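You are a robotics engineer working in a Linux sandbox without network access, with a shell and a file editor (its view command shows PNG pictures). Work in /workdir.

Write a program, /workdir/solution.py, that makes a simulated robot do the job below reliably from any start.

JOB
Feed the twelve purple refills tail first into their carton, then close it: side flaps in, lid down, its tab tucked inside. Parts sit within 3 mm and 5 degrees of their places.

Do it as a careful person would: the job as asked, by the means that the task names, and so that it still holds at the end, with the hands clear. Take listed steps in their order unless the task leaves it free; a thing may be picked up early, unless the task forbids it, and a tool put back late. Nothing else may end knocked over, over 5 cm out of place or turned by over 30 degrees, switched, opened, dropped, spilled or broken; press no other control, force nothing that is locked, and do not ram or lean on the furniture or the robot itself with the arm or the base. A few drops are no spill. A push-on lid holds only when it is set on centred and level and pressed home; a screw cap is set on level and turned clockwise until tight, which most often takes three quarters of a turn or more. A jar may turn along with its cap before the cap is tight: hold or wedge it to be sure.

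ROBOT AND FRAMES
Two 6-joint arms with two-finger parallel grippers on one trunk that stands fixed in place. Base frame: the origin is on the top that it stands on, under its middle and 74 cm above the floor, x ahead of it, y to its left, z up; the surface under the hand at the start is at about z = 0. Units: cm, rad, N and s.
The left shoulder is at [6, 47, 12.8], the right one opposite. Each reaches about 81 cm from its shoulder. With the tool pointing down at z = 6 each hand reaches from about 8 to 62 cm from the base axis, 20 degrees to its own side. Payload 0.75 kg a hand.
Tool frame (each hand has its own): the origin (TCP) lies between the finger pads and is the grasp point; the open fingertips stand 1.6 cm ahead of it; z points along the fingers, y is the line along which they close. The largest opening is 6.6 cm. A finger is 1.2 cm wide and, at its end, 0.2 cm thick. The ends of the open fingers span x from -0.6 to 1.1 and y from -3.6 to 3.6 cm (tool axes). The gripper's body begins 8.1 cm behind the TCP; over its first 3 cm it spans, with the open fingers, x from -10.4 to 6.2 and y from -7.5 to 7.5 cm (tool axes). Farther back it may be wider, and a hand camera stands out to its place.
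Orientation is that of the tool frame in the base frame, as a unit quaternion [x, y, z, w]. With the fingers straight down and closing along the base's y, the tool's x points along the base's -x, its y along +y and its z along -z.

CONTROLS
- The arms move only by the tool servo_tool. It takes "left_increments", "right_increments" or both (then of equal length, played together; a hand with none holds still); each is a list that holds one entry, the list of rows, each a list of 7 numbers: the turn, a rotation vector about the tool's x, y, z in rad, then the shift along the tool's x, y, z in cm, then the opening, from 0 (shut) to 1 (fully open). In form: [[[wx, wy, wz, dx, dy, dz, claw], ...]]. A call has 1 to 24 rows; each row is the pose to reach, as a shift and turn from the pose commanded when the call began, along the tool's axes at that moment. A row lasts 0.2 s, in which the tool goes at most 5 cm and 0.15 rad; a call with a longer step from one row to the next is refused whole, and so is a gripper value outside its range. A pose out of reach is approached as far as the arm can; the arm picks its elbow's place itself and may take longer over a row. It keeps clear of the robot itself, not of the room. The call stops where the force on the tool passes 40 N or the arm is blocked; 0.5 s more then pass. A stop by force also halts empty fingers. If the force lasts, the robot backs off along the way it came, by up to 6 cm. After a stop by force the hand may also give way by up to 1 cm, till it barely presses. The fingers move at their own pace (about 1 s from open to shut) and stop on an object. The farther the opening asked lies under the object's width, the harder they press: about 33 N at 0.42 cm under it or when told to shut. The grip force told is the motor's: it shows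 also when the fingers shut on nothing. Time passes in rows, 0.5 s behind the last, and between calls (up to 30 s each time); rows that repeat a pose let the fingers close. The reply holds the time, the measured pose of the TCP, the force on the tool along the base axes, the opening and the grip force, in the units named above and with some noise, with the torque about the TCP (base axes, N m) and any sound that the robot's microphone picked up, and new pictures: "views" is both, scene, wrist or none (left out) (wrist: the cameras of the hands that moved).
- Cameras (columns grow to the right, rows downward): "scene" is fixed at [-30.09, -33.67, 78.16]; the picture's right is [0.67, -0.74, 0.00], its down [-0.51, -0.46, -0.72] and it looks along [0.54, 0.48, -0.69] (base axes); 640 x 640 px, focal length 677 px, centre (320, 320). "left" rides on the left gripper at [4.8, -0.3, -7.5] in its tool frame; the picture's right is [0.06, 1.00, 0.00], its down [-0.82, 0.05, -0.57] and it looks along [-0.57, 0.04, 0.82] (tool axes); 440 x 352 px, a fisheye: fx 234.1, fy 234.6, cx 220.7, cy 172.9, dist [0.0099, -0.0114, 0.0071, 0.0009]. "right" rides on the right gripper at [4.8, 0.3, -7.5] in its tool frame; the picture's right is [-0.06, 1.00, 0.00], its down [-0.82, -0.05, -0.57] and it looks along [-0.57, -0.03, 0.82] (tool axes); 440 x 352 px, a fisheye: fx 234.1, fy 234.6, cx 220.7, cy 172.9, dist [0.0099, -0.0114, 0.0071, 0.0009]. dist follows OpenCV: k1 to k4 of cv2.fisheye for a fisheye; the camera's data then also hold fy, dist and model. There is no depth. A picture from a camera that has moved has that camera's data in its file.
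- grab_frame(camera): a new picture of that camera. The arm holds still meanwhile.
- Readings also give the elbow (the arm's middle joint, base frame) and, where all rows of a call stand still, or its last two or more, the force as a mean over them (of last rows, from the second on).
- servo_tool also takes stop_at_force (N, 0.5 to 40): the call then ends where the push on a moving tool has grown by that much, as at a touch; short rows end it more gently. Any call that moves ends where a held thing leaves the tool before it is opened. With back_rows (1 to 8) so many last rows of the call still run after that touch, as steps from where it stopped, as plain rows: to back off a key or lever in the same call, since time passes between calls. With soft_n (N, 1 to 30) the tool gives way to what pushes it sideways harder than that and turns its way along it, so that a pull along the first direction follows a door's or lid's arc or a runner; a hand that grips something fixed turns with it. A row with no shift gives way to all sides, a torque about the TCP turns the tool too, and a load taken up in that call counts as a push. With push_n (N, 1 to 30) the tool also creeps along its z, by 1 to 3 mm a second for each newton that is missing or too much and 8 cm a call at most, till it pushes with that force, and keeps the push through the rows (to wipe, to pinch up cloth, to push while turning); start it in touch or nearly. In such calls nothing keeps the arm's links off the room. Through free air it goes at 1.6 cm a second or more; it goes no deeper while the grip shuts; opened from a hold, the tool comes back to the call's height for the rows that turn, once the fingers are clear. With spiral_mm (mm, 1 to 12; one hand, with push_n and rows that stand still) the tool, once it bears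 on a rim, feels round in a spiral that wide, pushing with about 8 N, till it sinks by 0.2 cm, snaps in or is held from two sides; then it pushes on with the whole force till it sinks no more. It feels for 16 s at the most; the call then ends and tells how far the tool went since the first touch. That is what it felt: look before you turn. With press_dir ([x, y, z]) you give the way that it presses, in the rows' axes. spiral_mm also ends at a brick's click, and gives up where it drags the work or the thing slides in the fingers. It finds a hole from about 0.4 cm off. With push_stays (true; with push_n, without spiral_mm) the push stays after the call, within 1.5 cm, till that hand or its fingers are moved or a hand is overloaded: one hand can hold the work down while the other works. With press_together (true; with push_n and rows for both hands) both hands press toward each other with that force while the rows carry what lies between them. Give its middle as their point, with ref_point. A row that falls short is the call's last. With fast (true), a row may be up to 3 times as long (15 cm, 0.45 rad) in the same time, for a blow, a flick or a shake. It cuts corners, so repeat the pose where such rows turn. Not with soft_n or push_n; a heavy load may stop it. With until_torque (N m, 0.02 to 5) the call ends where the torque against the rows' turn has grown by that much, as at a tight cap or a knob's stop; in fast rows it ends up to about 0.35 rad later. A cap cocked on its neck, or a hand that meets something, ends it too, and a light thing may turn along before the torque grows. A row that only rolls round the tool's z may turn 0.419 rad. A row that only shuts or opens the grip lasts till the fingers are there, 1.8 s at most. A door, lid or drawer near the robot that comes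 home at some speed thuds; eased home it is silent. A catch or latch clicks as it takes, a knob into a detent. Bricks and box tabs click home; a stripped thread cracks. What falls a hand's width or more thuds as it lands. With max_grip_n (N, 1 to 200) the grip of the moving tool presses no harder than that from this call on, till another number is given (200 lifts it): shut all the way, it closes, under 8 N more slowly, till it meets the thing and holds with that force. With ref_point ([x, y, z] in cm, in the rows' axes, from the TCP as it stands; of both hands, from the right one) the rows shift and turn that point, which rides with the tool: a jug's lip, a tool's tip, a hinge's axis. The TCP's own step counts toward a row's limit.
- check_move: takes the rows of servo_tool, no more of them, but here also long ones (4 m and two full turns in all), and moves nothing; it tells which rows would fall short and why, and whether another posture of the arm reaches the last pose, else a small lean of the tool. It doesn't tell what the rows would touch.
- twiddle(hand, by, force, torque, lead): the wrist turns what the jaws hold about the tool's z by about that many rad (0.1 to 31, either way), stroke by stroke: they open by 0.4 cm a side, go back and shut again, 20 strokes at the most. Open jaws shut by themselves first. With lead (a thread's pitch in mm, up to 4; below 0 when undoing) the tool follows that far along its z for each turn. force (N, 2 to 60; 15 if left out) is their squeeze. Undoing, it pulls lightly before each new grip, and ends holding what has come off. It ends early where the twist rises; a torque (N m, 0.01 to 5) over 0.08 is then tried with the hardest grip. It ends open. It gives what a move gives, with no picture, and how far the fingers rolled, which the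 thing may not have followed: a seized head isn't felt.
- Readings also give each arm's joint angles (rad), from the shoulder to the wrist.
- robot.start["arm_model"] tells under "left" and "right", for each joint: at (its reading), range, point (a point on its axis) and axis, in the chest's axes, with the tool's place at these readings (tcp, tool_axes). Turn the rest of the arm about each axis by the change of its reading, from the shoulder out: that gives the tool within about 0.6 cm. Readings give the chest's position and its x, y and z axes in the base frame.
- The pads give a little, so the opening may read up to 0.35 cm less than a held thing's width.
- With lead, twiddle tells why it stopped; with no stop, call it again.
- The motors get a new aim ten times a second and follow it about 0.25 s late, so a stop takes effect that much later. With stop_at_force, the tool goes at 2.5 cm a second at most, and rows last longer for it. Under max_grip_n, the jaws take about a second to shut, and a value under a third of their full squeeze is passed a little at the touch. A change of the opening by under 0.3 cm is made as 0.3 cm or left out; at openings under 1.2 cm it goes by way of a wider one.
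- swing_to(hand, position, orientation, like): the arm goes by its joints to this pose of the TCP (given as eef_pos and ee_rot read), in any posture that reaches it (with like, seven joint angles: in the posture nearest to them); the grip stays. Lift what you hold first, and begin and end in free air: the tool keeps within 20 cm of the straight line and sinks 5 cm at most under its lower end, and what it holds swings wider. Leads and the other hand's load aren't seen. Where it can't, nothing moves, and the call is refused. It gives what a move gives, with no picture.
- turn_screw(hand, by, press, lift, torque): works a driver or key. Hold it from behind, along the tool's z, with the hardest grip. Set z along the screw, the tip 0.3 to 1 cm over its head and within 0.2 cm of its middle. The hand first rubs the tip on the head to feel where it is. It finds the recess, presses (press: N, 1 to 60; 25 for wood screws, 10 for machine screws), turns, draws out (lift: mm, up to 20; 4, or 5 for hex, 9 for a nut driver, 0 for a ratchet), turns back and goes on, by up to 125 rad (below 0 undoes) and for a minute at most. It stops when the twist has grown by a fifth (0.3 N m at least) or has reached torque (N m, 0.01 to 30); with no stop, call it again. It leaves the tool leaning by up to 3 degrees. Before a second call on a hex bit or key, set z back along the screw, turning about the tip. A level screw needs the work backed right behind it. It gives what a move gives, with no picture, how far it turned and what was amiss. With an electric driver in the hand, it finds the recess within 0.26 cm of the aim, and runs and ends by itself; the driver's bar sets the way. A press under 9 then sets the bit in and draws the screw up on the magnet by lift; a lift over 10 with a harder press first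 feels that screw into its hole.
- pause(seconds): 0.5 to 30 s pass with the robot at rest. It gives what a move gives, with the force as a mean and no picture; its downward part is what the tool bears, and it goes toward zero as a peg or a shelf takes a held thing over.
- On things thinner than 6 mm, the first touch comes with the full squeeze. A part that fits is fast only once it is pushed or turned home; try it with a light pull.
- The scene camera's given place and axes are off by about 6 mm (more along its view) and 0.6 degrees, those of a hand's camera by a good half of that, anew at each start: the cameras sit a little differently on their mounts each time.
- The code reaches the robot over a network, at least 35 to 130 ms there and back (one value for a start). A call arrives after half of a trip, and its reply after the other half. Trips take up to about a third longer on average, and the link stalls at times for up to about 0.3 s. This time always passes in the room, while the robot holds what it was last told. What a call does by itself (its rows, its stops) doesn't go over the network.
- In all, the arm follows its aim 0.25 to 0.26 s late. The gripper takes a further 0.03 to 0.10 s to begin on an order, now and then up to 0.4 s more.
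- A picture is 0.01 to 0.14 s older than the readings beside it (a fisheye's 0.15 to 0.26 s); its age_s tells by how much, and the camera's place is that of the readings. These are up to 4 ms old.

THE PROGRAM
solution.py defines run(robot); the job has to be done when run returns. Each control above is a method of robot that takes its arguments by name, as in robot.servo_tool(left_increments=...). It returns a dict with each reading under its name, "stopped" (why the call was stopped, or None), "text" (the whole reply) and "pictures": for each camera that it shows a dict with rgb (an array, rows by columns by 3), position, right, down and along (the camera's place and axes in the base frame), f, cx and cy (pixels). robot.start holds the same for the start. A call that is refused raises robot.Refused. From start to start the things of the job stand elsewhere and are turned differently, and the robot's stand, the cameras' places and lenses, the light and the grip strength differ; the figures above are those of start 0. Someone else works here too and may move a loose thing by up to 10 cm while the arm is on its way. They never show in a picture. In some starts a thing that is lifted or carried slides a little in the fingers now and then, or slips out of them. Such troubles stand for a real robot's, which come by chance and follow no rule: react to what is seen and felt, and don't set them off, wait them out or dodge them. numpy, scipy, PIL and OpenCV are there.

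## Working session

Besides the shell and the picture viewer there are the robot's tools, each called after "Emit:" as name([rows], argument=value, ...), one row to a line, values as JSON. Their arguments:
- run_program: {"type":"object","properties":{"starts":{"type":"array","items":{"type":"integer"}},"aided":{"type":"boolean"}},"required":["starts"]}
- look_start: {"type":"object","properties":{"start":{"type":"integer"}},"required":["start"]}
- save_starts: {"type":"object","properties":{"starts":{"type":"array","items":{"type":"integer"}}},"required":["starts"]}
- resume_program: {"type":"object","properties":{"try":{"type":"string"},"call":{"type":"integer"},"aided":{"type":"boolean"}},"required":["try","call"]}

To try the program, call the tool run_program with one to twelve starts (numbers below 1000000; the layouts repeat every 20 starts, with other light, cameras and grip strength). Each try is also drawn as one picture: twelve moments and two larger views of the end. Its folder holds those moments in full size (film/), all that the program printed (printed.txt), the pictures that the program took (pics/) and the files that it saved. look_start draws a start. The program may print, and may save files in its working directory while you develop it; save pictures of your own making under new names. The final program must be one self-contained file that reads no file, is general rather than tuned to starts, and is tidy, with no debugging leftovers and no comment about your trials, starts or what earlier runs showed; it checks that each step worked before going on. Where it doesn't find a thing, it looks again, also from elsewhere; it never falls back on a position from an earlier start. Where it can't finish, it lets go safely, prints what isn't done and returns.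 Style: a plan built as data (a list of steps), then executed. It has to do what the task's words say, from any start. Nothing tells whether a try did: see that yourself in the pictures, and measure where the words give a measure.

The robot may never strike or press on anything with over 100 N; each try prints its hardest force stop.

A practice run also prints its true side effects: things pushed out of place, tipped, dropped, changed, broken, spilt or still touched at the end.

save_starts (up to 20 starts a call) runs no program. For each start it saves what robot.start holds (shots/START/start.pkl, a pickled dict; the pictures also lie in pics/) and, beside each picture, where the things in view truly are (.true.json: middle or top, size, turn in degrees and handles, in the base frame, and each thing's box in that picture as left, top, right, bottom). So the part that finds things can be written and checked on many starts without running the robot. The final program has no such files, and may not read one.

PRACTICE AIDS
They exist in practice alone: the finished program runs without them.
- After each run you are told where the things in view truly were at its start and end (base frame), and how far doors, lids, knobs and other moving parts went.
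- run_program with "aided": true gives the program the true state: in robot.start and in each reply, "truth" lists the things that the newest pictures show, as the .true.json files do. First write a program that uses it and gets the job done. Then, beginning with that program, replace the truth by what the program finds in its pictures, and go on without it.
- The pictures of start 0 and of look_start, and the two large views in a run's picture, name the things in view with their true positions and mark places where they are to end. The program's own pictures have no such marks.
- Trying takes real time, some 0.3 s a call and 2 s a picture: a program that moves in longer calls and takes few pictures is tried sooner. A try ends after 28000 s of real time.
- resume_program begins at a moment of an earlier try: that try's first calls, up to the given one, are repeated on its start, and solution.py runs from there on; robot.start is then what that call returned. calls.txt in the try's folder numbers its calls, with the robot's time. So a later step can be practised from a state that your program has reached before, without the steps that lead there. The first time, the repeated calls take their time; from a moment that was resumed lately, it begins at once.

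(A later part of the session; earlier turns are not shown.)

Emit:
run_program(starts=[1384,6000,6021,6042,6063,6085,6107,6129,6151,6176], aided=true)

```text
start 1384: the program ran to its end; ended at 677 s after 511 calls; force stops 0; side effects: dozen refill is still touched; picture: runs/144_start1384/film.png
truly, at the start (base frame, cm): purple ink refill middle [14.8, 14.0, 10.3], turned -180.0 degrees; purple ink refill middle [22.8, 14.0, 10.3], turned -180.0 degrees; purple ink refill middle [14.8, 18.5, 10.3], turned -180.0 degrees; purple ink refill middle [22.8, 18.5, 10.3], turned -180.0 degrees; purple ink refill middle [14.8, 23.0, 10.3], turned -180.0 degrees; purple ink refill middle [22.8, 23.0, 10.3], turned -180.0 degrees; purple ink refill middle [14.8, -13.0, 10.3], turned -180.0 degrees; purple ink refill middle [22.8, -13.0, 10.3], turned -180.0 degrees; purple ink refill middle [14.8, -17.5, 10.3], turned -180.0 degrees; purple ink refill middle [22.8, -17.5, 10.3], turned -180.0 degrees; purple ink refill middle [14.8, -22.0, 10.3], turned -180.0 degrees; purple ink refill middle [22.8, -22.0, 10.3], turned -180.0 degrees; purple ink carton tuck tab middle [23.4, 0.5, 24.1], turned to 12.0 degrees (shut 100.0, open 0.0); purple ink carton lid middle [22.0, 0.5, 21.7], turned to 122.0 degrees (shut 0.0, open 150.0); purple ink carton right flap middle [19.0, -2.7, 21.0], turned to 118.0 degrees (shut 0.0, open 140.0); purple ink carton left flap middle [18.9, 3.6, 21.1], turned to 112.0 degrees (shut 0.0, open 140.0)
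truly, at the end (base frame, cm): purple ink refill middle [17.2, -0.4, 10.5], turned -3.0 degrees; purple ink refill middle [23.0, 14.9, 30.7], turned 90.0 degrees; purple ink refill middle [18.9, -0.4, 10.5], turned -1.0 degrees; purple ink refill middle [18.0, -0.4, 10.5], turned 3.0 degrees; purple ink refill middle [19.9, -0.4, 10.5], turned -2.0 degrees; purple ink refill middle [19.4, -0.4, 10.5], turned -1.0 degrees; purple ink refill middle [17.2, 2.1, 10.5], turned -1.0 degrees; purple ink refill middle [23.0, -12.6, 10.3], turned -1.0 degrees; purple ink refill middle [18.6, 1.4, 10.5], turned -6.0 degrees; purple ink refill middle [18.0, 1.9, 10.5], turned 3.0 degrees; purple ink refill middle [19.7, 2.1, 10.5], turned 1.0 degrees; purple ink refill middle [19.2, 2.1, 10.5], turned 1.0 degrees; purple ink carton tuck tab middle [23.2, 0.9, 24.4], turned to 11.9 degrees (shut 100.0, open 0.0); purple ink carton left flap middle [19.2, 2.8, 20.9], turned to 44.5 degrees (shut 0.0, open 140.0); purple ink carton lid middle [22.1, 0.9, 21.8], turned to 115.4 degrees (shut 0.0, open 150.0); purple ink carton right flap middle [19.2, -2.3, 21.0], turned to 118.8 degrees (shut 0.0, open 140.0)
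truly, parts that move: purple ink carton tuck tab turns from 100 (shut) to 0 (open) degrees: 12 at the start, 11.9 to 12 on the way, 11.9 at the end; purple ink carton lid turns from 0 (shut) to 150 (open) degrees: 122 at the start, 115.4 to 127 on the way, 115.4 at the end; purple ink carton right flap turns from 0 (shut) to 140 (open) degrees: 118 at the start, 118 to 118.8 on the way, 118.8 at the end; purple ink carton left flap turns from 0 (shut) to 140 (open) degrees: 112 at the start, -0.1 to 112 on the way, 44.5 at the end
feed refill 6: the refill's tail has caught at the mouth
feed refill 6: the refill's tail has caught at the mouth
feed refill 6: the refill's tail has caught at the mouth
feed refill 8: the refill's tail has caught at the mouth
feed refill 9: the board has moved
feed refill 11: the refill's tail has caught at the mouth
feed refill 11: the refill's tail has caught at the mouth
feed refill 11: the refill's tail has caught at the mouth
feed refill 11: the refill's tail has caught at the mouth
feed refill 11: the refill has swung in the fingers
feed refill 11: the refill's tail has caught at the mouth
Not done: feed refill 11; feed refill 12; crease the tab; stand the refills upright; fold in the right flap; fold in the left flap; bring the lid down; tuck in the tab; clear the hands
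lef44 lid115 rig119 tuc12

start 6000: the program ran to its end; ended at 762 s after 607 calls; force stops 0; side effects: none; picture: runs/144_start6000/film.png
truly, at the start (base frame, cm): purple ink refill middle [14.8, 14.0, 10.3], turned -180.0 degrees; purple ink refill middle [22.8, 14.0, 10.3], turned -180.0 degrees; purple ink refill middle [14.8, 18.5, 10.3], turned -180.0 degrees; purple ink refill middle [22.8, 18.5, 10.3], turned -180.0 degrees; purple ink refill middle [14.8, 23.0, 10.3], turned -180.0 degrees; purple ink refill middle [22.8, 23.0, 10.3], turned -180.0 degrees; purple ink refill middle [14.8, -13.0, 10.3], turned -180.0 degrees; purple ink refill middle [22.8, -13.0, 10.3], turned -180.0 degrees; purple ink refill middle [14.8, -17.5, 10.3], turned -180.0 degrees; purple ink refill middle [22.8, -17.5, 10.3], turned -180.0 degrees; purple ink refill middle [14.8, -22.0, 10.3], turned -180.0 degrees; purple ink refill middle [22.8, -22.0, 10.3], turned -180.0 degrees; purple ink carton tuck tab middle [23.4, 0.5, 24.1], turned to 12.0 degrees (shut 100.0, open 0.0); purple ink carton right flap middle [19.0, -2.7, 21.0], turned to 118.0 degrees (shut 0.0, open 140.0); purple ink carton lid middle [22.0, 0.5, 21.7], turned to 122.0 degrees (shut 0.0, open 150.0); purple ink carton left flap middle [18.9, 3.6, 21.1], turned to 112.0 degrees (shut 0.0, open 140.0)
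truly, at the end (base frame, cm): purple ink carton right flap middle [18.9, -1.1, 20.2], turned to 1.4 degrees (shut 0.0, open 140.0); purple ink carton lid middle [18.9, 0.5, 20.3], turned to 0.0 degrees (shut 0.0, open 150.0); purple ink carton tuck tab middle [16.7, 0.6, 19.7], turned to 83.0 degrees (shut 100.0, open 0.0); purple ink refill carton middle [18.8, 0.5, 10.7], turned -91.0 degrees; refill packing board middle [18.8, 0.5, 3.5], turned -90.0 degrees; refill carton leaflet middle [47.6, -5.2, 13.3], turned -104.0 degrees; practice cloth middle [31.0, -53.8, 1.5], its own corners [[22.3, -47.1, 2.0], [20.3, -60.6, 0.2], [38.8, -59.4, 1.2], [40.8, -49.1, 0.1]], 31% lying open
truly, parts that move: purple ink carton tuck tab turns from 100 (shut) to 0 (open) degrees: 12 at the start, 9.6 to 93.8 on the way, 83 at the end; purple ink carton right flap turns from 0 (shut) to 140 (open) degrees: 118 at the start, 1.4 to 118.1 on the way, 1.4 at the end; purple ink carton lid turns from 0 (shut) to 150 (open) degrees: 122 at the start, -0 to 125.5 on the way, 0 at the end; purple ink carton left flap turns from 0 (shut) to 140 (open) degrees: 112 at the start, 1.4 to 112.2 on the way, 1.4 at the end
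feed refill 10: the refill's tail has caught at the mouth
tuck in the tab: the lid does not stay down, so its tab is not home
Done: twelve refills are in the carton, and it is closed.
lef1 lid0 rig1 tuc83

start 6021: the program ran to its end; ended at 695 s after 541 calls; force stops 0; side effects: none; picture: runs/144_start6021/film.png
truly, at the start (base frame, cm): purple ink refill middle [14.8, 14.0, 10.3], turned 180.0 degrees; purple ink refill middle [22.8, 14.0, 10.3], turned 180.0 degrees; purple ink refill middle [14.8, 18.5, 10.3], turned 180.0 degrees; purple ink refill middle [22.8, 18.5, 10.3], turned 180.0 degrees; purple ink refill middle [14.8, 23.0, 10.3], turned 180.0 degrees; purple ink refill middle [22.8, 23.0, 10.3], turned 180.0 degrees; purple ink refill middle [14.8, -13.0, 10.3], turned 180.0 degrees; purple ink refill middle [22.8, -13.0, 10.3], turned 180.0 degrees; purple ink refill middle [14.8, -17.5, 10.3], turned 180.0 degrees; purple ink refill middle [22.8, -17.5, 10.3], turned 180.0 degrees; purple ink refill middle [14.8, -22.0, 10.3], turned 180.0 degrees; purple ink refill middle [22.8, -22.0, 10.3], turned 180.0 degrees; purple ink carton tuck tab middle [23.4, 0.5, 24.1], turned to 12.0 degrees (shut 100.0, open 0.0); purple ink carton right flap middle [19.0, -2.7, 21.0], turned to 118.0 degrees (shut 0.0, open 140.0); purple ink carton lid middle [22.0, 0.5, 21.7], turned to 122.0 degrees (shut 0.0, open 150.0); purple ink carton left flap middle [19.0, 3.6, 21.1], turned to 112.0 degrees (shut 0.0, open 140.0)
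truly, at the end (base frame, cm): purple ink carton left flap middle [18.9, 2.2, 20.2], turned to 1.4 degrees (shut 0.0, open 140.0); purple ink carton right flap middle [18.9, -1.1, 20.2], turned to 1.4 degrees (shut 0.0, open 140.0); purple ink carton lid middle [18.9, 0.6, 20.3], turned to 0.0 degrees (shut 0.0, open 150.0); purple ink carton tuck tab middle [16.6, 0.6, 19.7], turned to 83.0 degrees (shut 100.0, open 0.0); purple ink refill carton middle [18.8, 0.6, 10.7], turned -90.0 degrees; refill packing board middle [18.8, 0.5, 3.5], turned -90.0 degrees; refill carton leaflet middle [42.3, -3.3, 13.3], turned -80.0 degrees; practice cloth middle [31.0, -53.8, 1.5], its own corners [[22.3, -47.1, 2.0], [20.2, -60.6, 0.2], [38.8, -59.4, 1.2], [40.8, -49.1, 0.1]], 31% lying open
truly, parts that move: purple ink carton tuck tab turns from 100 (shut) to 0 (open) degrees: 12 at the start, 12 to 99.4 on the way, 83 at the end; purple ink carton right flap turns from 0 (shut) to 140 (open) degrees: 118 at the start, 1.4 to 118.1 on the way, 1.4 at the end; purple ink carton lid turns from 0 (shut) to 150 (open) degrees: 122 at the start, -0 to 128 on the way, 0 at the end; purple ink carton left flap turns from 0 (shut) to 140 (open) degrees: 112 at the start, 1.4 to 119.1 on the way, 1.4 at the end
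feed refill 12: the refill's tail has caught at the mouth
Done: twelve refills are in the carton, and it is closed.
lef1 lid0 rig1 tuc83

start 6042: the program ran to its end; ended at 508 s after 374 calls; force stops 0; side effects: dozen refill is still touched; picture: runs/144_start6042/film.png
truly, at the start (base frame, cm): purple ink refill middle [14.8, 14.0, 10.3], turned -180.0 degrees; purple ink refill middle [22.8, 14.0, 10.3], turned -180.0 degrees; purple ink refill middle [14.8, 18.5, 10.3], turned -180.0 degrees; purple ink refill middle [22.8, 18.5, 10.3], turned -180.0 degrees; purple ink refill middle [14.8, 23.0, 10.3], turned -180.0 degrees; purple ink refill middle [22.8, 23.0, 10.3], turned -180.0 degrees; purple ink refill middle [14.8, -13.0, 10.3], turned -180.0 degrees; purple ink refill middle [22.8, -13.0, 10.3], turned -180.0 degrees; purple ink refill middle [14.8, -17.5, 10.3], turned -180.0 degrees; purple ink refill middle [22.8, -17.5, 10.3], turned -180.0 degrees; purple ink refill middle [14.8, -22.0, 10.3], turned -180.0 degrees; purple ink refill middle [22.8, -22.0, 10.3], turned -180.0 degrees; purple ink carton tuck tab middle [23.4, 0.5, 24.1], turned to 12.0 degrees (shut 100.0, open 0.0); purple ink carton right flap middle [19.0, -2.7, 21.0], turned to 118.0 degrees (shut 0.0, open 140.0); purple ink carton left flap middle [18.9, 3.6, 21.1], turned to 112.0 degrees (shut 0.0, open 140.0); purple ink carton lid middle [22.0, 0.5, 21.7], turned to 122.0 degrees (shut 0.0, open 150.0)
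truly, at the end (base frame, cm): purple ink refill middle [14.8, 14.0, 10.3], turned 156.0 degrees; purple ink refill middle [22.8, 14.0, 10.3], turned 156.0 degrees; purple ink refill middle [18.4, -0.7, 10.4], turned 0.0 degrees; purple ink refill middle [17.0, -0.7, 10.5], turned 0.0 degrees; purple ink refill middle [19.5, -0.7, 10.4], turned 0.0 degrees; purple ink refill middle [19.0, -0.7, 10.4], turned 0.0 degrees; purple ink refill middle [14.8, -13.0, 10.3], turned 156.0 degrees; purple ink refill middle [22.8, -13.0, 10.3], turned 156.0 degrees; purple ink refill middle [17.7, 1.6, 10.5], turned 14.0 degrees; purple ink refill middle [22.7, -19.2, 30.3], turned -91.0 degrees; purple ink refill middle [19.2, 1.8, 10.4], turned 1.0 degrees; purple ink refill middle [18.6, 1.7, 10.4], turned 4.0 degrees; purple ink carton left flap middle [19.0, 2.9, 21.1], turned to 69.3 degrees (shut 0.0, open 140.0); purple ink carton tuck tab middle [23.6, 0.5, 24.1], turned to 12.0 degrees (shut 100.0, open 0.0); purple ink carton right flap middle [19.0, -2.6, 21.0], turned to 118.1 degrees (shut 0.0, open 140.0); purple ink carton lid middle [22.2, 0.5, 21.7], turned to 123.2 degrees (shut 0.0, open 150.0)
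truly, parts that move: purple ink carton tuck tab turns from 100 (shut) to 0 (open) degrees: 12 at the start, 12 to 12 on the way, 12 at the end; purple ink carton right flap turns from 0 (shut) to 140 (open) degrees: 118 at the start, 118 to 118.1 on the way, 118.1 at the end; purple ink carton left flap turns from 0 (shut) to 140 (open) degrees: 112 at the start, 59.6 to 112 on the way, 69.3 at the end; purple ink carton lid turns from 0 (shut) to 150 (open) degrees: 122 at the start, 121.9 to 125.2 on the way, 123.2 at the end
feed refill 8: the refill's tail has caught at the mouth
feed refill 8: the refill's tail has caught at the mouth
feed refill 8: the refill's tail has caught at the mouth
feed refill 8: the refill's tail has caught at the mouth
feed refill 8: the refill's tail has caught at the mouth
feed refill 8: the refill's tail has caught at the mouth
Not done: feed refill 8; feed refill 9; feed refill 10; feed refill 11; feed refill 12; crease the tab; stand the refills upright; fold in the right flap; fold in the left flap; bring the lid down; tuck in the tab; clear the hands
lef69 lid123 rig118 tuc12

start 6063: the program ran to its end; ended at 782 s after 617 calls; force stops 0; side effects: none; picture: runs/144_start6063/film.png
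truly, at the start (base frame, cm): purple ink refill middle [14.8, 14.0, 10.3], turned -180.0 degrees; purple ink refill middle [22.8, 14.0, 10.3], turned -180.0 degrees; purple ink refill middle [14.8, 18.5, 10.3], turned -180.0 degrees; purple ink refill middle [22.8, 18.5, 10.3], turned -180.0 degrees; purple ink refill middle [14.8, 23.0, 10.3], turned -180.0 degrees; purple ink refill middle [22.8, 23.0, 10.3], turned -180.0 degrees; purple ink refill middle [14.8, -13.0, 10.3], turned -180.0 degrees; purple ink refill middle [22.8, -13.0, 10.3], turned -180.0 degrees; purple ink refill middle [14.8, -17.5, 10.3], turned -180.0 degrees; purple ink refill middle [22.8, -17.5, 10.3], turned -180.0 degrees; purple ink refill middle [14.8, -22.0, 10.3], turned -180.0 degrees; purple ink refill middle [22.8, -22.0, 10.3], turned -180.0 degrees; purple ink carton tuck tab middle [23.4, 0.5, 24.1], turned to 12.0 degrees (shut 100.0, open 0.0); purple ink carton right flap middle [19.0, -2.7, 21.0], turned to 118.0 degrees (shut 0.0, open 140.0); purple ink carton lid middle [22.0, 0.5, 21.7], turned to 122.0 degrees (shut 0.0, open 150.0); purple ink carton left flap middle [18.9, 3.6, 21.1], turned to 112.0 degrees (shut 0.0, open 140.0)
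truly, at the end (base frame, cm): purple ink carton right flap middle [18.9, -1.1, 20.2], turned to 1.4 degrees (shut 0.0, open 140.0); purple ink carton lid middle [18.9, 0.5, 20.3], turned to 0.0 degrees (shut 0.0, open 150.0); purple ink carton tuck tab middle [16.7, 0.6, 19.7], turned to 83.0 degrees (shut 100.0, open 0.0); purple ink refill carton middle [18.8, 0.5, 10.7], turned -91.0 degrees; refill packing board middle [18.8, 0.5, 3.5], turned -90.0 degrees; refill carton leaflet middle [45.6, -6.7, 13.3], turned -87.0 degrees; practice cloth middle [31.0, -53.8, 1.5], its own corners [[22.3, -47.1, 2.0], [20.3, -60.6, 0.2], [38.8, -59.4, 1.2], [40.8, -49.1, 0.1]], 31% lying open
truly, parts that move: purple ink carton tuck tab turns from 100 (shut) to 0 (open) degrees: 12 at the start, 5.3 to 95 on the way, 83 at the end; purple ink carton right flap turns from 0 (shut) to 140 (open) degrees: 118 at the start, 1.4 to 118.1 on the way, 1.4 at the end; purple ink carton lid turns from 0 (shut) to 150 (open) degrees: 122 at the start, -0 to 127.7 on the way, 0 at the end; purple ink carton left flap turns from 0 (shut) to 140 (open) degrees: 112 at the start, 1.4 to 112.1 on the way, 1.4 at the end
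feed refill 9: the refill's tail has caught at the mouth
feed refill 10: the refill's tail has caught at the mouth
tuck in the tab: the lid does not stay down, so its tab is not home
Done: twelve refills are in the carton, and it is closed.
lef1 lid0 rig1 tuc83

start 6085: the program ran to its end; ended at 845 s after 641 calls; force stops 0; side effects: none; picture: runs/144_start6085/film.png
truly, at the start (base frame, cm): purple ink refill middle [14.8, 14.0, 10.3], turned -180.0 degrees; purple ink refill middle [22.8, 14.0, 10.3], turned -180.0 degrees; purple ink refill middle [14.8, 18.5, 10.3], turned -180.0 degrees; purple ink refill middle [22.8, 18.5, 10.3], turned -180.0 degrees; purple ink refill middle [14.8, 23.0, 10.3], turned -180.0 degrees; purple ink refill middle [22.8, 23.0, 10.3], turned -180.0 degrees; purple ink refill middle [14.8, -13.0, 10.3], turned -180.0 degrees; purple ink refill middle [22.8, -13.0, 10.3], turned -180.0 degrees; purple ink refill middle [14.8, -17.5, 10.3], turned -180.0 degrees; purple ink refill middle [22.8, -17.5, 10.3], turned -180.0 degrees; purple ink refill middle [14.8, -22.0, 10.3], turned -180.0 degrees; purple ink refill middle [22.8, -22.0, 10.3], turned -180.0 degrees; purple ink carton tuck tab middle [23.4, 0.5, 24.1], turned to 12.0 degrees (shut 100.0, open 0.0); purple ink carton lid middle [22.0, 0.5, 21.7], turned to 122.0 degrees (shut 0.0, open 150.0); purple ink carton left flap middle [18.9, 3.6, 21.1], turned to 112.0 degrees (shut 0.0, open 140.0); purple ink carton right flap middle [19.0, -2.7, 21.0], turned to 118.0 degrees (shut 0.0, open 140.0)
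truly, at the end (base frame, cm): purple ink carton right flap middle [18.9, -1.1, 20.2], turned to 1.4 degrees (shut 0.0, open 140.0); purple ink carton left flap middle [19.0, 2.2, 20.2], turned to 1.4 degrees (shut 0.0, open 140.0); purple ink carton lid middle [18.9, 0.5, 20.3], turned to 0.0 degrees (shut 0.0, open 150.0); purple ink carton tuck tab middle [16.7, 0.6, 19.7], turned to 83.0 degrees (shut 100.0, open 0.0); purple ink refill carton middle [18.8, 0.5, 10.7], turned -91.0 degrees; refill packing board middle [18.8, 0.5, 3.5], turned -90.0 degrees; refill carton leaflet middle [41.4, -0.7, 13.3], turned -94.0 degrees; practice cloth middle [31.0, -53.8, 1.5], its own corners [[22.3, -47.1, 2.0], [20.3, -60.6, 0.2], [38.8, -59.4, 1.2], [40.8, -49.1, 0.1]], 31% lying open
truly, parts that move: purple ink carton tuck tab turns from 100 (shut) to 0 (open) degrees: 12 at the start, -0 to 100 on the way, 83 at the end; purple ink carton lid turns from 0 (shut) to 150 (open) degrees: 122 at the start, -0 to 127.3 on the way, 0 at the end; purple ink carton left flap turns from 0 (shut) to 140 (open) degrees: 112 at the start, -0 to 120.3 on the way, 1.4 at the end; purple ink carton right flap turns from 0 (shut) to 140 (open) degrees: 118 at the start, 1.4 to 118.2 on the way, 1.4 at the end
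feed refill 8: the refill's tail has caught at the mouth
feed refill 8: the refill's tail has caught at the mouth
feed refill 11: the refill's tail has caught at the mouth
tuck in the tab: the lid does not stay down, so its tab is not home
Done: twelve refills are in the carton, and it is closed.
lef1 lid0 rig1 tuc83

start 6107: the program ran to its end; ended at 737 s after 549 calls; force stops 0; side effects: none; picture: runs/144_start6107/film.png
truly, at the start (base frame, cm): purple ink refill middle [14.8, 9.0, 10.3], turned -180.0 degrees; purple ink refill middle [22.8, 9.0, 10.3], turned -180.0 degrees; purple ink refill middle [14.8, 13.5, 10.3], turned -180.0 degrees; purple ink refill middle [22.8, 13.5, 10.3], turned -180.0 degrees; purple ink refill middle [14.8, 18.0, 10.3], turned -180.0 degrees; purple ink refill middle [22.8, 18.0, 10.3], turned -180.0 degrees; purple ink refill middle [14.8, -18.0, 10.3], turned -180.0 degrees; purple ink refill middle [22.8, -18.0, 10.3], turned -180.0 degrees; purple ink refill middle [14.8, -22.5, 10.3], turned -180.0 degrees; purple ink refill middle [22.8, -22.5, 10.3], turned -180.0 degrees; purple ink refill middle [14.8, -27.0, 10.3], turned -180.0 degrees; purple ink refill middle [22.8, -27.0, 10.3], turned -180.0 degrees; purple ink carton tuck tab middle [23.4, -4.5, 24.1], turned to 12.0 degrees (shut 100.0, open 0.0); purple ink carton right flap middle [19.0, -7.7, 21.0], turned to 118.0 degrees (shut 0.0, open 140.0); purple ink carton lid middle [22.1, -4.5, 21.7], turned to 122.0 degrees (shut 0.0, open 150.0); purple ink carton left flap middle [19.0, -1.4, 21.1], turned to 112.0 degrees (shut 0.0, open 140.0)
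truly, at the end (base frame, cm): purple ink carton right flap middle [18.9, -6.1, 20.2], turned to 1.4 degrees (shut 0.0, open 140.0); purple ink carton lid middle [18.9, -4.4, 20.3], turned to 0.0 degrees (shut 0.0, open 150.0); purple ink carton tuck tab middle [16.6, -4.4, 19.7], turned to 83.0 degrees (shut 100.0, open 0.0); purple ink refill carton middle [18.8, -4.4, 10.7], turned -91.0 degrees; refill packing board middle [18.8, -4.5, 3.5], turned -90.0 degrees; refill carton leaflet middle [46.9, -1.4, 13.3], turned -94.0 degrees; practice cloth middle [31.0, -58.8, 1.5], its own corners [[22.3, -52.1, 2.0], [20.3, -65.6, 0.2], [38.8, -64.4, 1.2], [40.8, -54.1, 0.1]], 31% lying open
truly, parts that move: purple ink carton tuck tab turns from 100 (shut) to 0 (open) degrees: 12 at the start, 12 to 99.4 on the way, 83 at the end; purple ink carton right flap turns from 0 (shut) to 140 (open) degrees: 118 at the start, 1.4 to 118.1 on the way, 1.4 at the end; purple ink carton lid turns from 0 (shut) to 150 (open) degrees: 122 at the start, -0 to 130.2 on the way, 0 at the end; purple ink carton left flap turns from 0 (shut) to 140 (open) degrees: 112 at the start, 0 to 119.1 on the way, 1.4 at the end
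feed refill 12: the refill's tail has caught at the mouth
Done: twelve refills are in the carton, and it is closed.
lef1 lid0 rig1 tuc83

start 6129: the program ran to its end; ended at 706 s after 538 calls; force stops 0; side effects: none; picture: runs/144_start6129/film.png
truly, at the start (base frame, cm): purple ink refill middle [14.8, 14.0, 10.3], turned 180.0 degrees; purple ink refill middle [22.8, 14.0, 10.3], turned 180.0 degrees; purple ink refill middle [14.8, 18.5, 10.3], turned 180.0 degrees; purple ink refill middle [22.8, 18.5, 10.3], turned 180.0 degrees; purple ink refill middle [14.8, 23.0, 10.3], turned 180.0 degrees; purple ink refill middle [22.8, 23.0, 10.3], turned 180.0 degrees; purple ink refill middle [14.8, -13.0, 10.3], turned 180.0 degrees; purple ink refill middle [22.8, -13.0, 10.3], turned 180.0 degrees; purple ink refill middle [14.8, -17.5, 10.3], turned 180.0 degrees; purple ink refill middle [22.8, -17.5, 10.3], turned 180.0 degrees; purple ink refill middle [14.8, -22.0, 10.3], turned 180.0 degrees; purple ink refill middle [22.8, -22.0, 10.3], turned 180.0 degrees; purple ink carton tuck tab middle [23.4, 0.5, 24.1], turned to 12.0 degrees (shut 100.0, open 0.0); purple ink carton lid middle [22.0, 0.5, 21.7], turned to 122.0 degrees (shut 0.0, open 150.0); purple ink carton right flap middle [19.0, -2.7, 21.0], turned to 118.0 degrees (shut 0.0, open 140.0); purple ink carton left flap middle [19.0, 3.6, 21.1], turned to 112.0 degrees (shut 0.0, open 140.0)
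truly, at the end (base frame, cm): purple ink carton right flap middle [18.9, -1.1, 20.2], turned to 1.4 degrees (shut 0.0, open 140.0); purple ink carton left flap middle [18.9, 2.2, 20.2], turned to 1.4 degrees (shut 0.0, open 140.0); purple ink carton lid middle [18.9, 0.5, 20.3], turned to 0.0 degrees (shut 0.0, open 150.0); purple ink carton tuck tab middle [16.6, 0.5, 19.7], turned to 83.0 degrees (shut 100.0, open 0.0); purple ink refill carton middle [18.8, 0.5, 10.7], turned -90.0 degrees; refill packing board middle [18.8, 0.5, 3.5], turned -90.0 degrees; refill carton leaflet middle [48.2, -6.7, 13.3], turned -87.0 degrees; practice cloth middle [31.0, -53.8, 1.5], its own corners [[22.3, -47.1, 2.0], [20.2, -60.6, 0.2], [38.8, -59.4, 1.2], [40.8, -49.1, 0.1]], 31% lying open
truly, parts that move: purple ink carton tuck tab turns from 100 (shut) to 0 (open) degrees: 12 at the start, 12 to 100 on the way, 83 at the end; purple ink carton lid turns from 0 (shut) to 150 (open) degrees: 122 at the start, -0 to 126.6 on the way, 0 at the end; purple ink carton right flap turns from 0 (shut) to 140 (open) degrees: 118 at the start, 1.4 to 118.1 on the way, 1.4 at the end; purple ink carton left flap turns from 0 (shut) to 140 (open) degrees: 112 at the start, 1.4 to 112.1 on the way, 1.4 at the end
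feed refill 12: the refill's tail has caught at the mouth
Done: twelve refills are in the carton, and it is closed.
lef1 lid0 rig1 tuc83

start 6151: the program ran to its end; ended at 756 s after 594 calls; force stops 0; side effects: none; picture: runs/144_start6151/film.png
truly, at the start (base frame, cm): purple ink refill middle [14.8, 14.0, 10.3], turned -180.0 degrees; purple ink refill middle [22.8, 14.0, 10.3], turned -180.0 degrees; purple ink refill middle [14.8, 18.5, 10.3], turned -180.0 degrees; purple ink refill middle [22.8, 18.5, 10.3], turned -180.0 degrees; purple ink refill middle [14.8, 23.0, 10.3], turned -180.0 degrees; purple ink refill middle [22.8, 23.0, 10.3], turned -180.0 degrees; purple ink refill middle [14.8, -13.0, 10.3], turned -180.0 degrees; purple ink refill middle [22.8, -13.0, 10.3], turned -180.0 degrees; purple ink refill middle [14.8, -17.5, 10.3], turned -180.0 degrees; purple ink refill middle [22.8, -17.5, 10.3], turned -180.0 degrees; purple ink refill middle [14.8, -22.0, 10.3], turned -180.0 degrees; purple ink refill middle [22.8, -22.0, 10.3], turned -180.0 degrees; purple ink carton tuck tab middle [23.4, 0.5, 24.1], turned to 12.0 degrees (shut 100.0, open 0.0); purple ink carton left flap middle [18.9, 3.6, 21.1], turned to 112.0 degrees (shut 0.0, open 140.0); purple ink carton lid middle [22.0, 0.5, 21.7], turned to 122.0 degrees (shut 0.0, open 150.0); purple ink carton right flap middle [19.0, -2.7, 21.0], turned to 118.0 degrees (shut 0.0, open 140.0)
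truly, at the end (base frame, cm): purple ink carton right flap middle [18.9, -1.1, 20.2], turned to 1.4 degrees (shut 0.0, open 140.0); purple ink carton lid middle [18.9, 0.6, 20.3], turned to 0.0 degrees (shut 0.0, open 150.0); purple ink carton tuck tab middle [16.6, 0.6, 19.7], turned to 83.0 degrees (shut 100.0, open 0.0); purple ink refill carton middle [18.8, 0.6, 10.7], turned -91.0 degrees; refill packing board middle [18.8, 0.5, 3.5], turned -90.0 degrees; refill carton leaflet middle [47.4, -2.5, 13.3], turned -83.0 degrees; practice cloth middle [31.0, -53.8, 1.5], its own corners [[22.3, -47.1, 2.0], [20.3, -60.6, 0.2], [38.8, -59.4, 1.2], [40.8, -49.1, 0.1]], 31% lying open
truly, parts that move: purple ink carton tuck tab turns from 100 (shut) to 0 (open) degrees: 12 at the start, 7.3 to 100 on the way, 83 at the end; purple ink carton left flap turns from 0 (shut) to 140 (open) degrees: 112 at the start, 1.4 to 114.7 on the way, 1.4 at the end; purple ink carton lid turns from 0 (shut) to 150 (open) degrees: 122 at the start, -0 to 126.5 on the way, 0 at the end; purple ink carton right flap turns from 0 (shut) to 140 (open) degrees: 118 at the start, 1.4 to 118.1 on the way, 1.4 at the end
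tuck in the tab: the lid does not stay down, so its tab is not home
Done: twelve refills are in the carton, and it is closed.
lef1 lid0 rig1 tuc83

start 6176: the program ran to its end; ended at 694 s after 536 calls; force stops 0; side effects: none; picture: runs/144_start6176/film.png
truly, at the start (base frame, cm): purple ink refill middle [14.8, 19.0, 10.3], turned 180.0 degrees; purple ink refill middle [22.8, 19.0, 10.3], turned 180.0 degrees; purple ink refill middle [14.8, 23.5, 10.3], turned 180.0 degrees; purple ink refill middle [22.8, 23.5, 10.3], turned 180.0 degrees; purple ink refill middle [14.8, 28.0, 10.3], turned 180.0 degrees; purple ink refill middle [22.8, 28.0, 10.3], turned 180.0 degrees; purple ink refill middle [14.8, -8.0, 10.3], turned 180.0 degrees; purple ink refill middle [22.8, -8.0, 10.3], turned 180.0 degrees; purple ink refill middle [14.8, -12.5, 10.3], turned 180.0 degrees; purple ink refill middle [22.8, -12.5, 10.3], turned 180.0 degrees; purple ink refill middle [14.8, -17.0, 10.3], turned 180.0 degrees; purple ink refill middle [22.8, -17.0, 10.3], turned 180.0 degrees; purple ink carton tuck tab middle [23.4, 5.5, 24.1], turned to 12.0 degrees (shut 100.0, open 0.0); purple ink carton left flap middle [19.0, 8.6, 21.1], turned to 112.0 degrees (shut 0.0, open 140.0); purple ink carton lid middle [22.0, 5.5, 21.7], turned to 122.0 degrees (shut 0.0, open 150.0); purple ink carton right flap middle [19.0, 2.3, 21.0], turned to 118.0 degrees (shut 0.0, open 140.0)
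truly, at the end (base frame, cm): purple ink carton right flap middle [19.0, 3.9, 20.2], turned to 1.4 degrees (shut 0.0, open 140.0); purple ink carton lid middle [18.9, 5.5, 20.3], turned to 0.0 degrees (shut 0.0, open 150.0); purple ink carton tuck tab middle [16.7, 5.5, 19.7], turned to 83.0 degrees (shut 100.0, open 0.0); purple ink refill carton middle [18.8, 5.5, 10.7], turned -90.0 degrees; refill packing board middle [18.8, 5.5, 3.5], turned -90.0 degrees; refill carton leaflet middle [44.9, 9.9, 13.3], turned -89.0 degrees; practice cloth middle [31.0, -48.8, 1.5], its own corners [[22.3, -42.1, 2.0], [20.2, -55.6, 0.2], [38.8, -54.4, 1.2], [40.8, -44.1, 0.1]], 31% lying open
truly, parts that move: purple ink carton tuck tab turns from 100 (shut) to 0 (open) degrees: 12 at the start, 12 to 95.6 on the way, 83 at the end; purple ink carton left flap turns from 0 (shut) to 140 (open) degrees: 112 at the start, 1.4 to 112.1 on the way, 1.4 at the end; purple ink carton lid turns from 0 (shut) to 150 (open) degrees: 122 at the start, -0 to 126.4 on the way, 0 at the end; purple ink carton right flap turns from 0 (shut) to 140 (open) degrees: 118 at the start, 1.4 to 118.1 on the way, 1.4 at the end
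Done: twelve refills are in the carton, and it is closed.
lef1 lid0 rig1 tuc83
```

```bash
cd /workdir; for r in runs/144_*; do echo $r; grep HEADS $r/ob.txt; done; for s in 1384 6042; do cat runs/144_start$s/fill.txt; done
```

```text
runs/144_start1384
runs/144_start6000
434 HEADS c-1+0 19 19 13 9 7 4 2 -1 -3 -6 -9 -13 L113344555555 y222333332212
467 HEADS c-0+0 19 19 13 10 8 5 3 0 -3 -5 -8 -11 L113344555666 y223332323211
runs/144_start6021
422 HEADS c-1+0 19 18 14 12 9 7 4 2 -2 -4 -7 -9 L122334455667 y333233232322
453 HEADS c-1+0 19 18 14 12 9 7 4 2 -2 -4 -7 -9 L122334455667 y323233232322
runs/144_start6042
runs/144_start6063
445 HEADS c-0+0 20 15 14 9 8 4 3 -1 -3 -7 -9 -18 L112233444441 y231323212303
478 HEADS c-0+0 20 15 14 10 8 5 3 -1 -2 -11 -13 -20 L112233444110 y231323212303
runs/144_start6085
471 HEADS c-1+0 19 17 14 12 6 2 -3 -4 -10 -11 -17 -21 L122340000000 y322333302232
502 HEADS c-0+1 20 18 15 13 8 7 -2 -3 -9 -10 -17 -18 L112332000000 y232333302232
runs/144_start6107
426 HEADS c-0+0 19 18 14 13 9 7 4 2 -2 -3 -7 -9 L112233445666 y323213332322
459 HEADS c-0+0 20 18 15 13 9 7 4 2 -1 -3 -7 -9 L112233445666 y322213332222
runs/144_start6129
417 HEADS c-0-1 19 18 14 12 9 7 4 2 -2 -3 -7 -9 L112334455566 y223232222221
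448 HEADS c-0-1 19 18 14 12 9 7 3 2 -2 -3 -7 -9 L112334455666 y223232223221
runs/144_start6151
419 HEADS c-1+1 19 17 14 11 9 6 3 0 -3 -6 -9 -11 L112233334445 y232322122323
451 HEADS c-1+1 19 17 14 12 9 6 -2 -5 -9 -12 -15 -19 L112233000000 y232322122323
runs/144_start6176
410 HEADS c-0+0 19 18 14 13 9 8 4 2 -1 -3 -7 -9 L112233444556 y233323222310
442 HEADS c-0+0 20 18 15 13 9 8 4 2 -1 -3 -6 -9 L112233445566 y233323222320
59 1 c-1-1 18 L0 y3
91 2 c-1+1 18 14 L00 y11
122 3 c-0-1 18 15 12 L000 y303
154 4 c-0+1 19 15 11 8 L0000 y1113
188 5 c-0-1 19 15 11 8 3 L00000 y30322
244 6 c-0+1 20 17 14 12 9 0 L112230 y232320
275 7 c-0-1 19 15 11 8 5 1 -13 L0000005 y3132301
323 8 c+1+4 21 19 16 13 11 7 2 -5 L11223337 y06060020
357 9 c+1+4 21 19 16 14 11 8 3 0 -4 L011222223 y060600200
387 10 c+1+5 13 10 7 5 2 -1 -6 -8 -13 -16 L5554444332 y0808003007
62 1 c-1-1 16 L1 y3
103 2 c-0+1 18 15 L00 y13
132 3 c-0-1 18 15 11 L000 y313
165 4 c-0+1 19 15 11 8 L0000 y2313
193 5 c-0-1 19 15 12 8 4 L00000 y31321
222 6 c-0+1 19 15 12 9 4 0 L000000 y231303
251 7 c-0-1 4 2 -1 -4 -7 -10 -12 L9887766 y3232122grep: runs/144_start1384/ob.txt: No such file or directory
grep: runs/144_start6042/ob.txt: No such file or directory
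```

```bash
cd /workdir; for s in 6000 6021 6063 6085 6151; do echo $s; cat runs/144_start$s/fill.txt; done; grep mouth runs/144_start1384/held.txt | cut -c1-70 | tail -16
```

```text
6000
62 1 c-0-1 19 L1 y2
93 2 c-1+1 16 12 L10 y04
126 3 c-1-1 18 13 -6 L019 y222
153 4 c-0+1 17 14 9 -8 L0009 y0431
186 5 c-0-1 17 14 9 6 -10 L00008 y22132
214 6 c-0+1 18 14 9 6 1 -14 L000005 y043112
244 7 c-0+0 18 14 9 6 2 -2 -16 L0000003 y1223013
272 8 c-0+1 17 14 9 6 3 0 -7 -18 L00001102 y04311032
301 9 c-1+0 19 17 12 9 6 3 -1 -4 -21 L122233340 y122300203
341 10 c-1+0 19 18 11 9 6 4 1 -1 -5 -21 L1144555560 y2223333202
373 11 c-1-1 18 18 11 9 6 4 1 -2 -4 -15 -21 L11344455500 y22232323033
407 12 c-1+1 18 18 11 9 6 4 1 -1 -4 -6 -11 -13 L113344555555 y133232323121
6021
62 1 c-1-1 17 L0 y3
98 2 c-1+1 19 17 L12 y23
126 3 c-0-1 19 17 10 L120 y323
155 4 c-0+1 20 17 14 8 L1220 y2323
185 5 c-0-1 20 18 14 8 5 L12200 y32313
215 6 c-0+1 20 18 15 8 5 1 L122000 y232323
244 7 c-0-1 20 18 15 8 5 1 -2 L1220000 y3232313
278 8 c-0+1 20 18 15 12 9 7 3 -5 L12233440 y23232323
305 9 c-0+0 20 17 15 12 10 7 4 -5 -9 L122334400 y323232323
332 10 c-1+0 19 17 14 12 9 7 4 2 -2 -11 L1223344551 y2323232323
359 11 c-1+0 19 17 14 12 9 6 4 1 -2 -13 -16 L12233445500 y32323232323
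394 12 c-1+0 19 17 14 12 9 7 4 1 -2 -4 -7 -10 L122334455667 y232323232322
6063
59 1 c-0-1 19 L2 y2
94 2 c-0+1 18 -4 L09 y13
123 3 c-0-1 18 12 -6 L009 y232
156 4 c-0+1 18 11 9 -10 L0008 y0223
192 5 c-0-1 19 15 12 4 -12 L11106 y23132
220 6 c-0+1 19 15 13 9 2 -13 L112306 y122234
253 7 c-0-1 20 15 13 9 2 -2 -16 L1123004 y2313232
280 8 c-0+1 19 15 13 9 7 4 1 -17 L11233440 y12223233
316 9 c-0+1 19 15 13 9 7 4 1 -2 -20 L112334550 y122232303
356 10 c-0+1 20 15 13 9 7 4 2 -1 -11 -20 L1123344400 y1222323034
386 11 c-1+0 19 15 12 9 7 4 1 -1 -5 -16 -21 L11233444400 y23132321132
416 12 c-1+0 19 15 13 9 7 4 2 -2 -5 -8 -10 -21 L112333444440 y231323212302
6085
68 1 c-0-1 18 L0 y2
102 2 c-0+1 19 -4 L09 y03
130 3 c-0-1 19 -3 -6 L099 y202
161 4 c-0+1 1 -4 -7 -10 L9988 y0313
187 5 c-0-1 5 -9 -11 -14 -17 L05443 y33232
220 6 c-0+1 14 11 -11 -14 -17 -19 L563322 y132424
251 7 c-0-1 14 11 -2 -10 -14 -18 -18 L5600000 y3123332
304 8 c-0+0 19 18 14 11 6 5 2 -6 L22333430 y32233320
335 9 c-0-1 19 18 14 12 6 5 2 0 -11 L123334340 y323242303
365 10 c-0+1 19 18 14 12 6 6 1 1 -6 -11 L1223242320 y2323332022
404 11 c-0+0 20 18 15 12 7 5 0 -1 -7 -10 -18 L12234112102 y23233330220
442 12 c-1+0 19 17 13 11 6 2 -3 -4 -10 -11 -16 -21 L122340000000 y232333302232
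6151
57 1 c-1-1 19 L1 y3
92 2 c-1+1 19 16 L11 y13
123 3 c-1-1 19 17 11 L120 y313
152 4 c-1+1 19 17 14 6 L1220 y1313
182 5 c-0-1 20 17 14 11 8 L12233 y31323
212 6 c-0+1 20 17 14 11 8 2 L122220 y231322
242 7 c-0-1 20 17 15 11 9 5 -1 L1222220 y3232302
270 8 c-0+1 20 17 15 11 9 6 -2 -6 L12222200 y23232212
297 9 c-1+0 20 17 14 11 9 6 3 0 -9 L122233340 y323231213
327 10 c-1+1 19 17 14 11 9 6 3 -1 -4 -13 L1222333330 y2323221223
360 11 c-1+0 19 17 14 11 9 6 3 -1 -4 -13 -16 L12223333300 y32323121313
391 12 c-1+1 19 17 14 11 9 6 3 -1 -4 -7 -10 -19 L112233333330 y232322122323
170 feed refill 5 l mouth [-0.01 -0.16 -0.81] 91 w 0.02
203 feed refill 6 r mouth [-0.05  0.07 -0.16] 90 w 0.04
211 feed refill 6 r mouth [-0.03 -0.05 -0.17] 90 w 0.04
221 feed refill 6 r mouth [-0.08 -0.19 -0.09] 90 w 0.04
230 feed refill 6 r mouth [-0.04 -0.46 -0.06] 90 w 0.04
260 feed refill 7 l mouth [ 0.05 -0.01 -0.21] 90 w 0.07
292 feed refill 8 r mouth [-0.06 -0.01 -0.12] 90 w 0.05
303 feed refill 8 r mouth [-0.03 -0.08 -0.08] 90 w 0.05
345 feed refill 9 l mouth [ 0.18  0.43 -0.08] 90 w 0.07
374 feed refill 10 r mouth [ 0.19  0.47 -0.13] 90 w 0.04
403 feed refill 11 l mouth [ 0.21  0.38 -0.16] 90 w 0.04
417 feed refill 11 l mouth [ 0.21  0.55 -0.13] 90 w 0.04
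426 feed refill 11 l mouth [ 0.15  0.73 -0.1 ] 90 w 0.04
435 feed refill 11 l mouth [ 0.19  0.92 -0.13] 91 w 0.04
444 feed refill 11 l mouth [ 0.2   0.95 -0.06] 90 w 0.04
450 feed refill 11 l mouth [ 0.11  0.41 -0.  ] 90 w 0.04
```

```bash
cd /workdir; ls runs/144_start1384/pics | grep png | sed -n '60,80p' | tr '\n' ' '; sed -n '200,232p' runs/144_start1384/calls.txt | cut -c1-200; cat mont.py | head -30
```

```text
241_right.png 250_scene.png 251_right.png 259_scene.png 260_right.png 267_right.png 269_right.png 275_right.png 279_scene.png 280_left.png 284_left.png 290_scene.png 291_left.png 301_left.png 307_left.png 311_scene.png 312_right.png 317_right.png 323_scene.png 324_right.png 334_scene.png 200 275.7 s servo_tool
201 276.9 s servo_tool
202 277.0 s grab_frame
203 277.9 s grab_frame
204 280.4 s servo_tool
205 281.8 s servo_tool
206 283.1 s servo_tool
207 284.2 s servo_tool
208 285.4 s servo_tool
209 286.5 s servo_tool
210 286.6 s grab_frame
211 287.4 s grab_frame
212 288.7 s servo_tool
213 289.7 s servo_tool
214 291.7 s servo_tool
215 293.1 s servo_tool
216 294.5 s servo_tool
217 295.6 s servo_tool
218 296.8 s servo_tool
219 298.0 s servo_tool
220 298.1 s grab_frame
221 298.9 s grab_frame
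222 300.1 s servo_tool
223 302.1 s servo_tool
224 303.5 s servo_tool
225 304.9 s servo_tool
226 305.9 s servo_tool
227 307.1 s servo_tool
228 308.3 s servo_tool
229 308.3 s grab_frame
230 309.2 s grab_frame
231 310.5 s servo_tool
232 312.3 s servo_tool
import sys
from PIL import Image, ImageDraw
def mont(files,out='v/a.png',cols=3,scale=1.2,crop=None,gain=1.0):
    ims=[Image.open(f).convert('RGB') for f in files]
    if crop: ims=[i.crop(crop) for i in ims]
    w,h=[int(x*scale) for x in ims[0].size]
    W=Image.new('RGB',(w*min(cols,len(ims)),h*((len(ims)+cols-1)//cols)))
    for k,(i,f) in enumerate(zip(ims,files)):
        s=min(w/i.size[0],h/i.size[1]); i=i.resize((int(i.size[0]*s),int(i.size[1]*s)),Image.LANCZOS)
        if gain!=1: i=i.point(lambda v:int(255*(v/255)**(1/gain)))
        ImageDraw.Draw(i).text((3,3),f.split('/')[-1],fill=(255,255,0)); W.paste(i,(k%cols*w,k//cols*h))
    W.save(out)
if __name__=='__main__':
    import argparse
    a=argparse.ArgumentParser(); a.add_argument('f',nargs='+'); a.add_argument('-o',default='v/a.png'); a.add_argument('-c',type=int,default=3); a.add_argument('-s',type=float,default=1.2); a.add_argument('-g',type=float,default=1); a.add_argument('-k',type=int,nargs=4)
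    a=a.parse_args(); mont(a.f,a.o,a.c,a.s,a.k,a.g)
```

```bash
cd /workdir; ls runs/144_start1384/pics | grep png | sed -n '44,60p' | tr '\n' ' '; p=runs/144_start1384/pics; python3 mont.py $(ls $p/*_right.png | grep -E '/(20[0-9]|21[0-9]|22[0-9])_') -c 3 -s 2.2 -g 1.6 -k 130 130 320 340; cat runs/144_start1384/locate.txt | grep -E 'refill [56] '
```

```text
175_right.png 180_right.png 185_scene.png 186_left.png 190_left.png 197_scene.png 198_left.png 210_left.png 212_left.png 217_left.png 222_scene.png 223_right.png 226_right.png 232_scene.png 233_right.png 240_scene.png 241_right.png [159] l feed refill 5  [-3.97 18.59 22.43] jump [-0.01  0.06 -0.02] [ 0.1 -0.   0.1]
[163] l feed refill 5  [-4.13 18.67 19.12] jump [-0.    0.01  0.01] [0. 0. 0.]
[170] l feed refill 5  [-0.25 -0.18 39.6 ] jump [ 0.  0. -0.] [ 0. -0.  0.]
[181] l feed refill 5  [ 0.37 -0.61 21.42] jump [-0.   -0.01 -0.  ] [-0.  0.  0.]
[183] l feed refill 5  [ 0.37 -0.62 21.39] jump [-0.   -0.01 -0.01] [ 0.  0. -0.]
[188] l feed refill 5  [-0.37 -0.07 26.54] jump [ 0.01 -0.   -0.01] [-0. -0.  0.]
[193] r feed refill 6  [ -4.   -18.56  22.47] jump [-0.04  0.02  0.02] [0.1 0.1 0. ]
[196] r feed refill 6  [ -4.02 -18.66  19.59] jump [0.02 0.02 0.02] [ 0.1 -0.1  0. ]
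[203] r feed refill 6  [-0.55  0.22 39.86] jump [ 0.01  0.   -0.01] [-0. -0. -0.]
[211] r feed refill 6  [-0.46 -0.31 39.87] jump [ 0.  0. -0.] [-0.   0.1  0. ]
[221] r feed refill 6  [-0.88  0.23 39.79] jump [0. 0. 0.] [ 0. -0. -0.]
[230] r feed refill 6  [-0.35 -0.03 39.67] jump [0.01 0.01 0.  ] [ 0. -0. -0.]
[237] r feed refill 6  [ 0.18  0.46 21.41] jump [-0.04  0.01 -0.  ] [-0.  0. -0.]
[239] r feed refill 6  [ 0.27  0.52 21.27] jump [-0.01  0.   -0.  ] [-0.  0. -0.]
[244] r feed refill 6  [-0.46  0.04 26.52] jump [-0.02 -0.01 -0.  ] [-0.  0.  0.]
```

View /workdir/v/a.png

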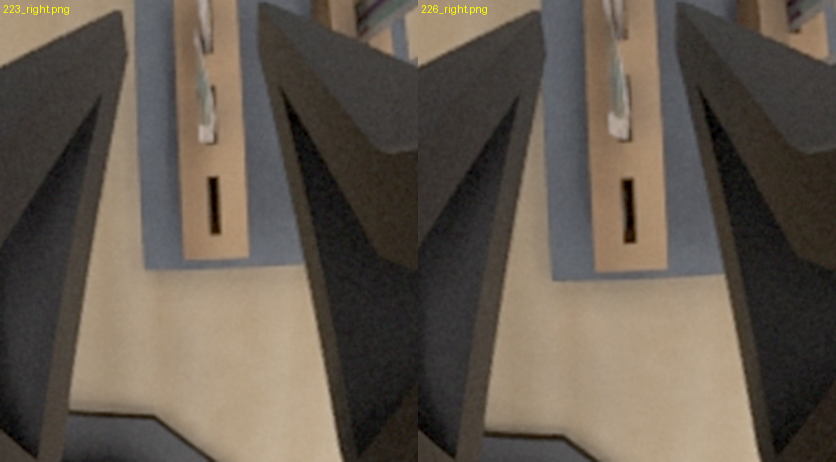

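```bash
cd /workdir; p=runs/144_start1384/pics; python3 mont.py $p/217_left.png $p/233_right.png $p/241_right.png $p/251_right.png $p/260_right.png $p/275_right.png -c 3 -s 2.4 -g 1.6 -k 140 130 300 290; grep -E 'refill [3-8] ' runs/144_start1384/held.txt | cut -c1-70
```

```text
108 feed refill 3 l mouth [ 0.06 -0.07 -0.24] 90 w 0.05
115 feed refill 3 l low [ 0.04  0.07 -0.1 ] 90 strokes 5
117 feed refill 3 l low [ 0.05  0.03 -0.11] 90 strokes 6
138 feed refill 4 r mouth [-0.02  0.04 -0.15] 90 w 0.05
149 feed refill 4 r low [-0.08  0.   -0.11] 90 strokes 5
170 feed refill 5 l mouth [-0.01 -0.16 -0.81] 91 w 0.02
181 feed refill 5 l low [ 0.04  0.02 -0.65] 90 strokes 7
183 feed refill 5 l low [ 0.02  0.13 -0.71] 90 strokes 8
203 feed refill 6 r mouth [-0.05  0.07 -0.16] 90 w 0.04
211 feed refill 6 r mouth [-0.03 -0.05 -0.17] 90 w 0.04
221 feed refill 6 r mouth [-0.08 -0.19 -0.09] 90 w 0.04
230 feed refill 6 r mouth [-0.04 -0.46 -0.06] 90 w 0.04
237 feed refill 6 r low [-0.07 -0.55  0.08] 90 strokes 6
239 feed refill 6 r low [-0.06 -0.51  0.02] 90 strokes 7
260 feed refill 7 l mouth [ 0.05 -0.01 -0.21] 90 w 0.07
270 feed refill 7 l low [ 0.05  0.13 -0.06] 90 strokes 9
292 feed refill 8 r mouth [-0.06 -0.01 -0.12] 90 w 0.05
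303 feed refill 8 r mouth [-0.03 -0.08 -0.08] 90 w 0.05
311 feed refill 8 r low [-0.07 -0.22  0.02] 90 strokes 8
318 feed refill 8 r low [-0.01 -0.21  0.01] 90 strokes 14
```

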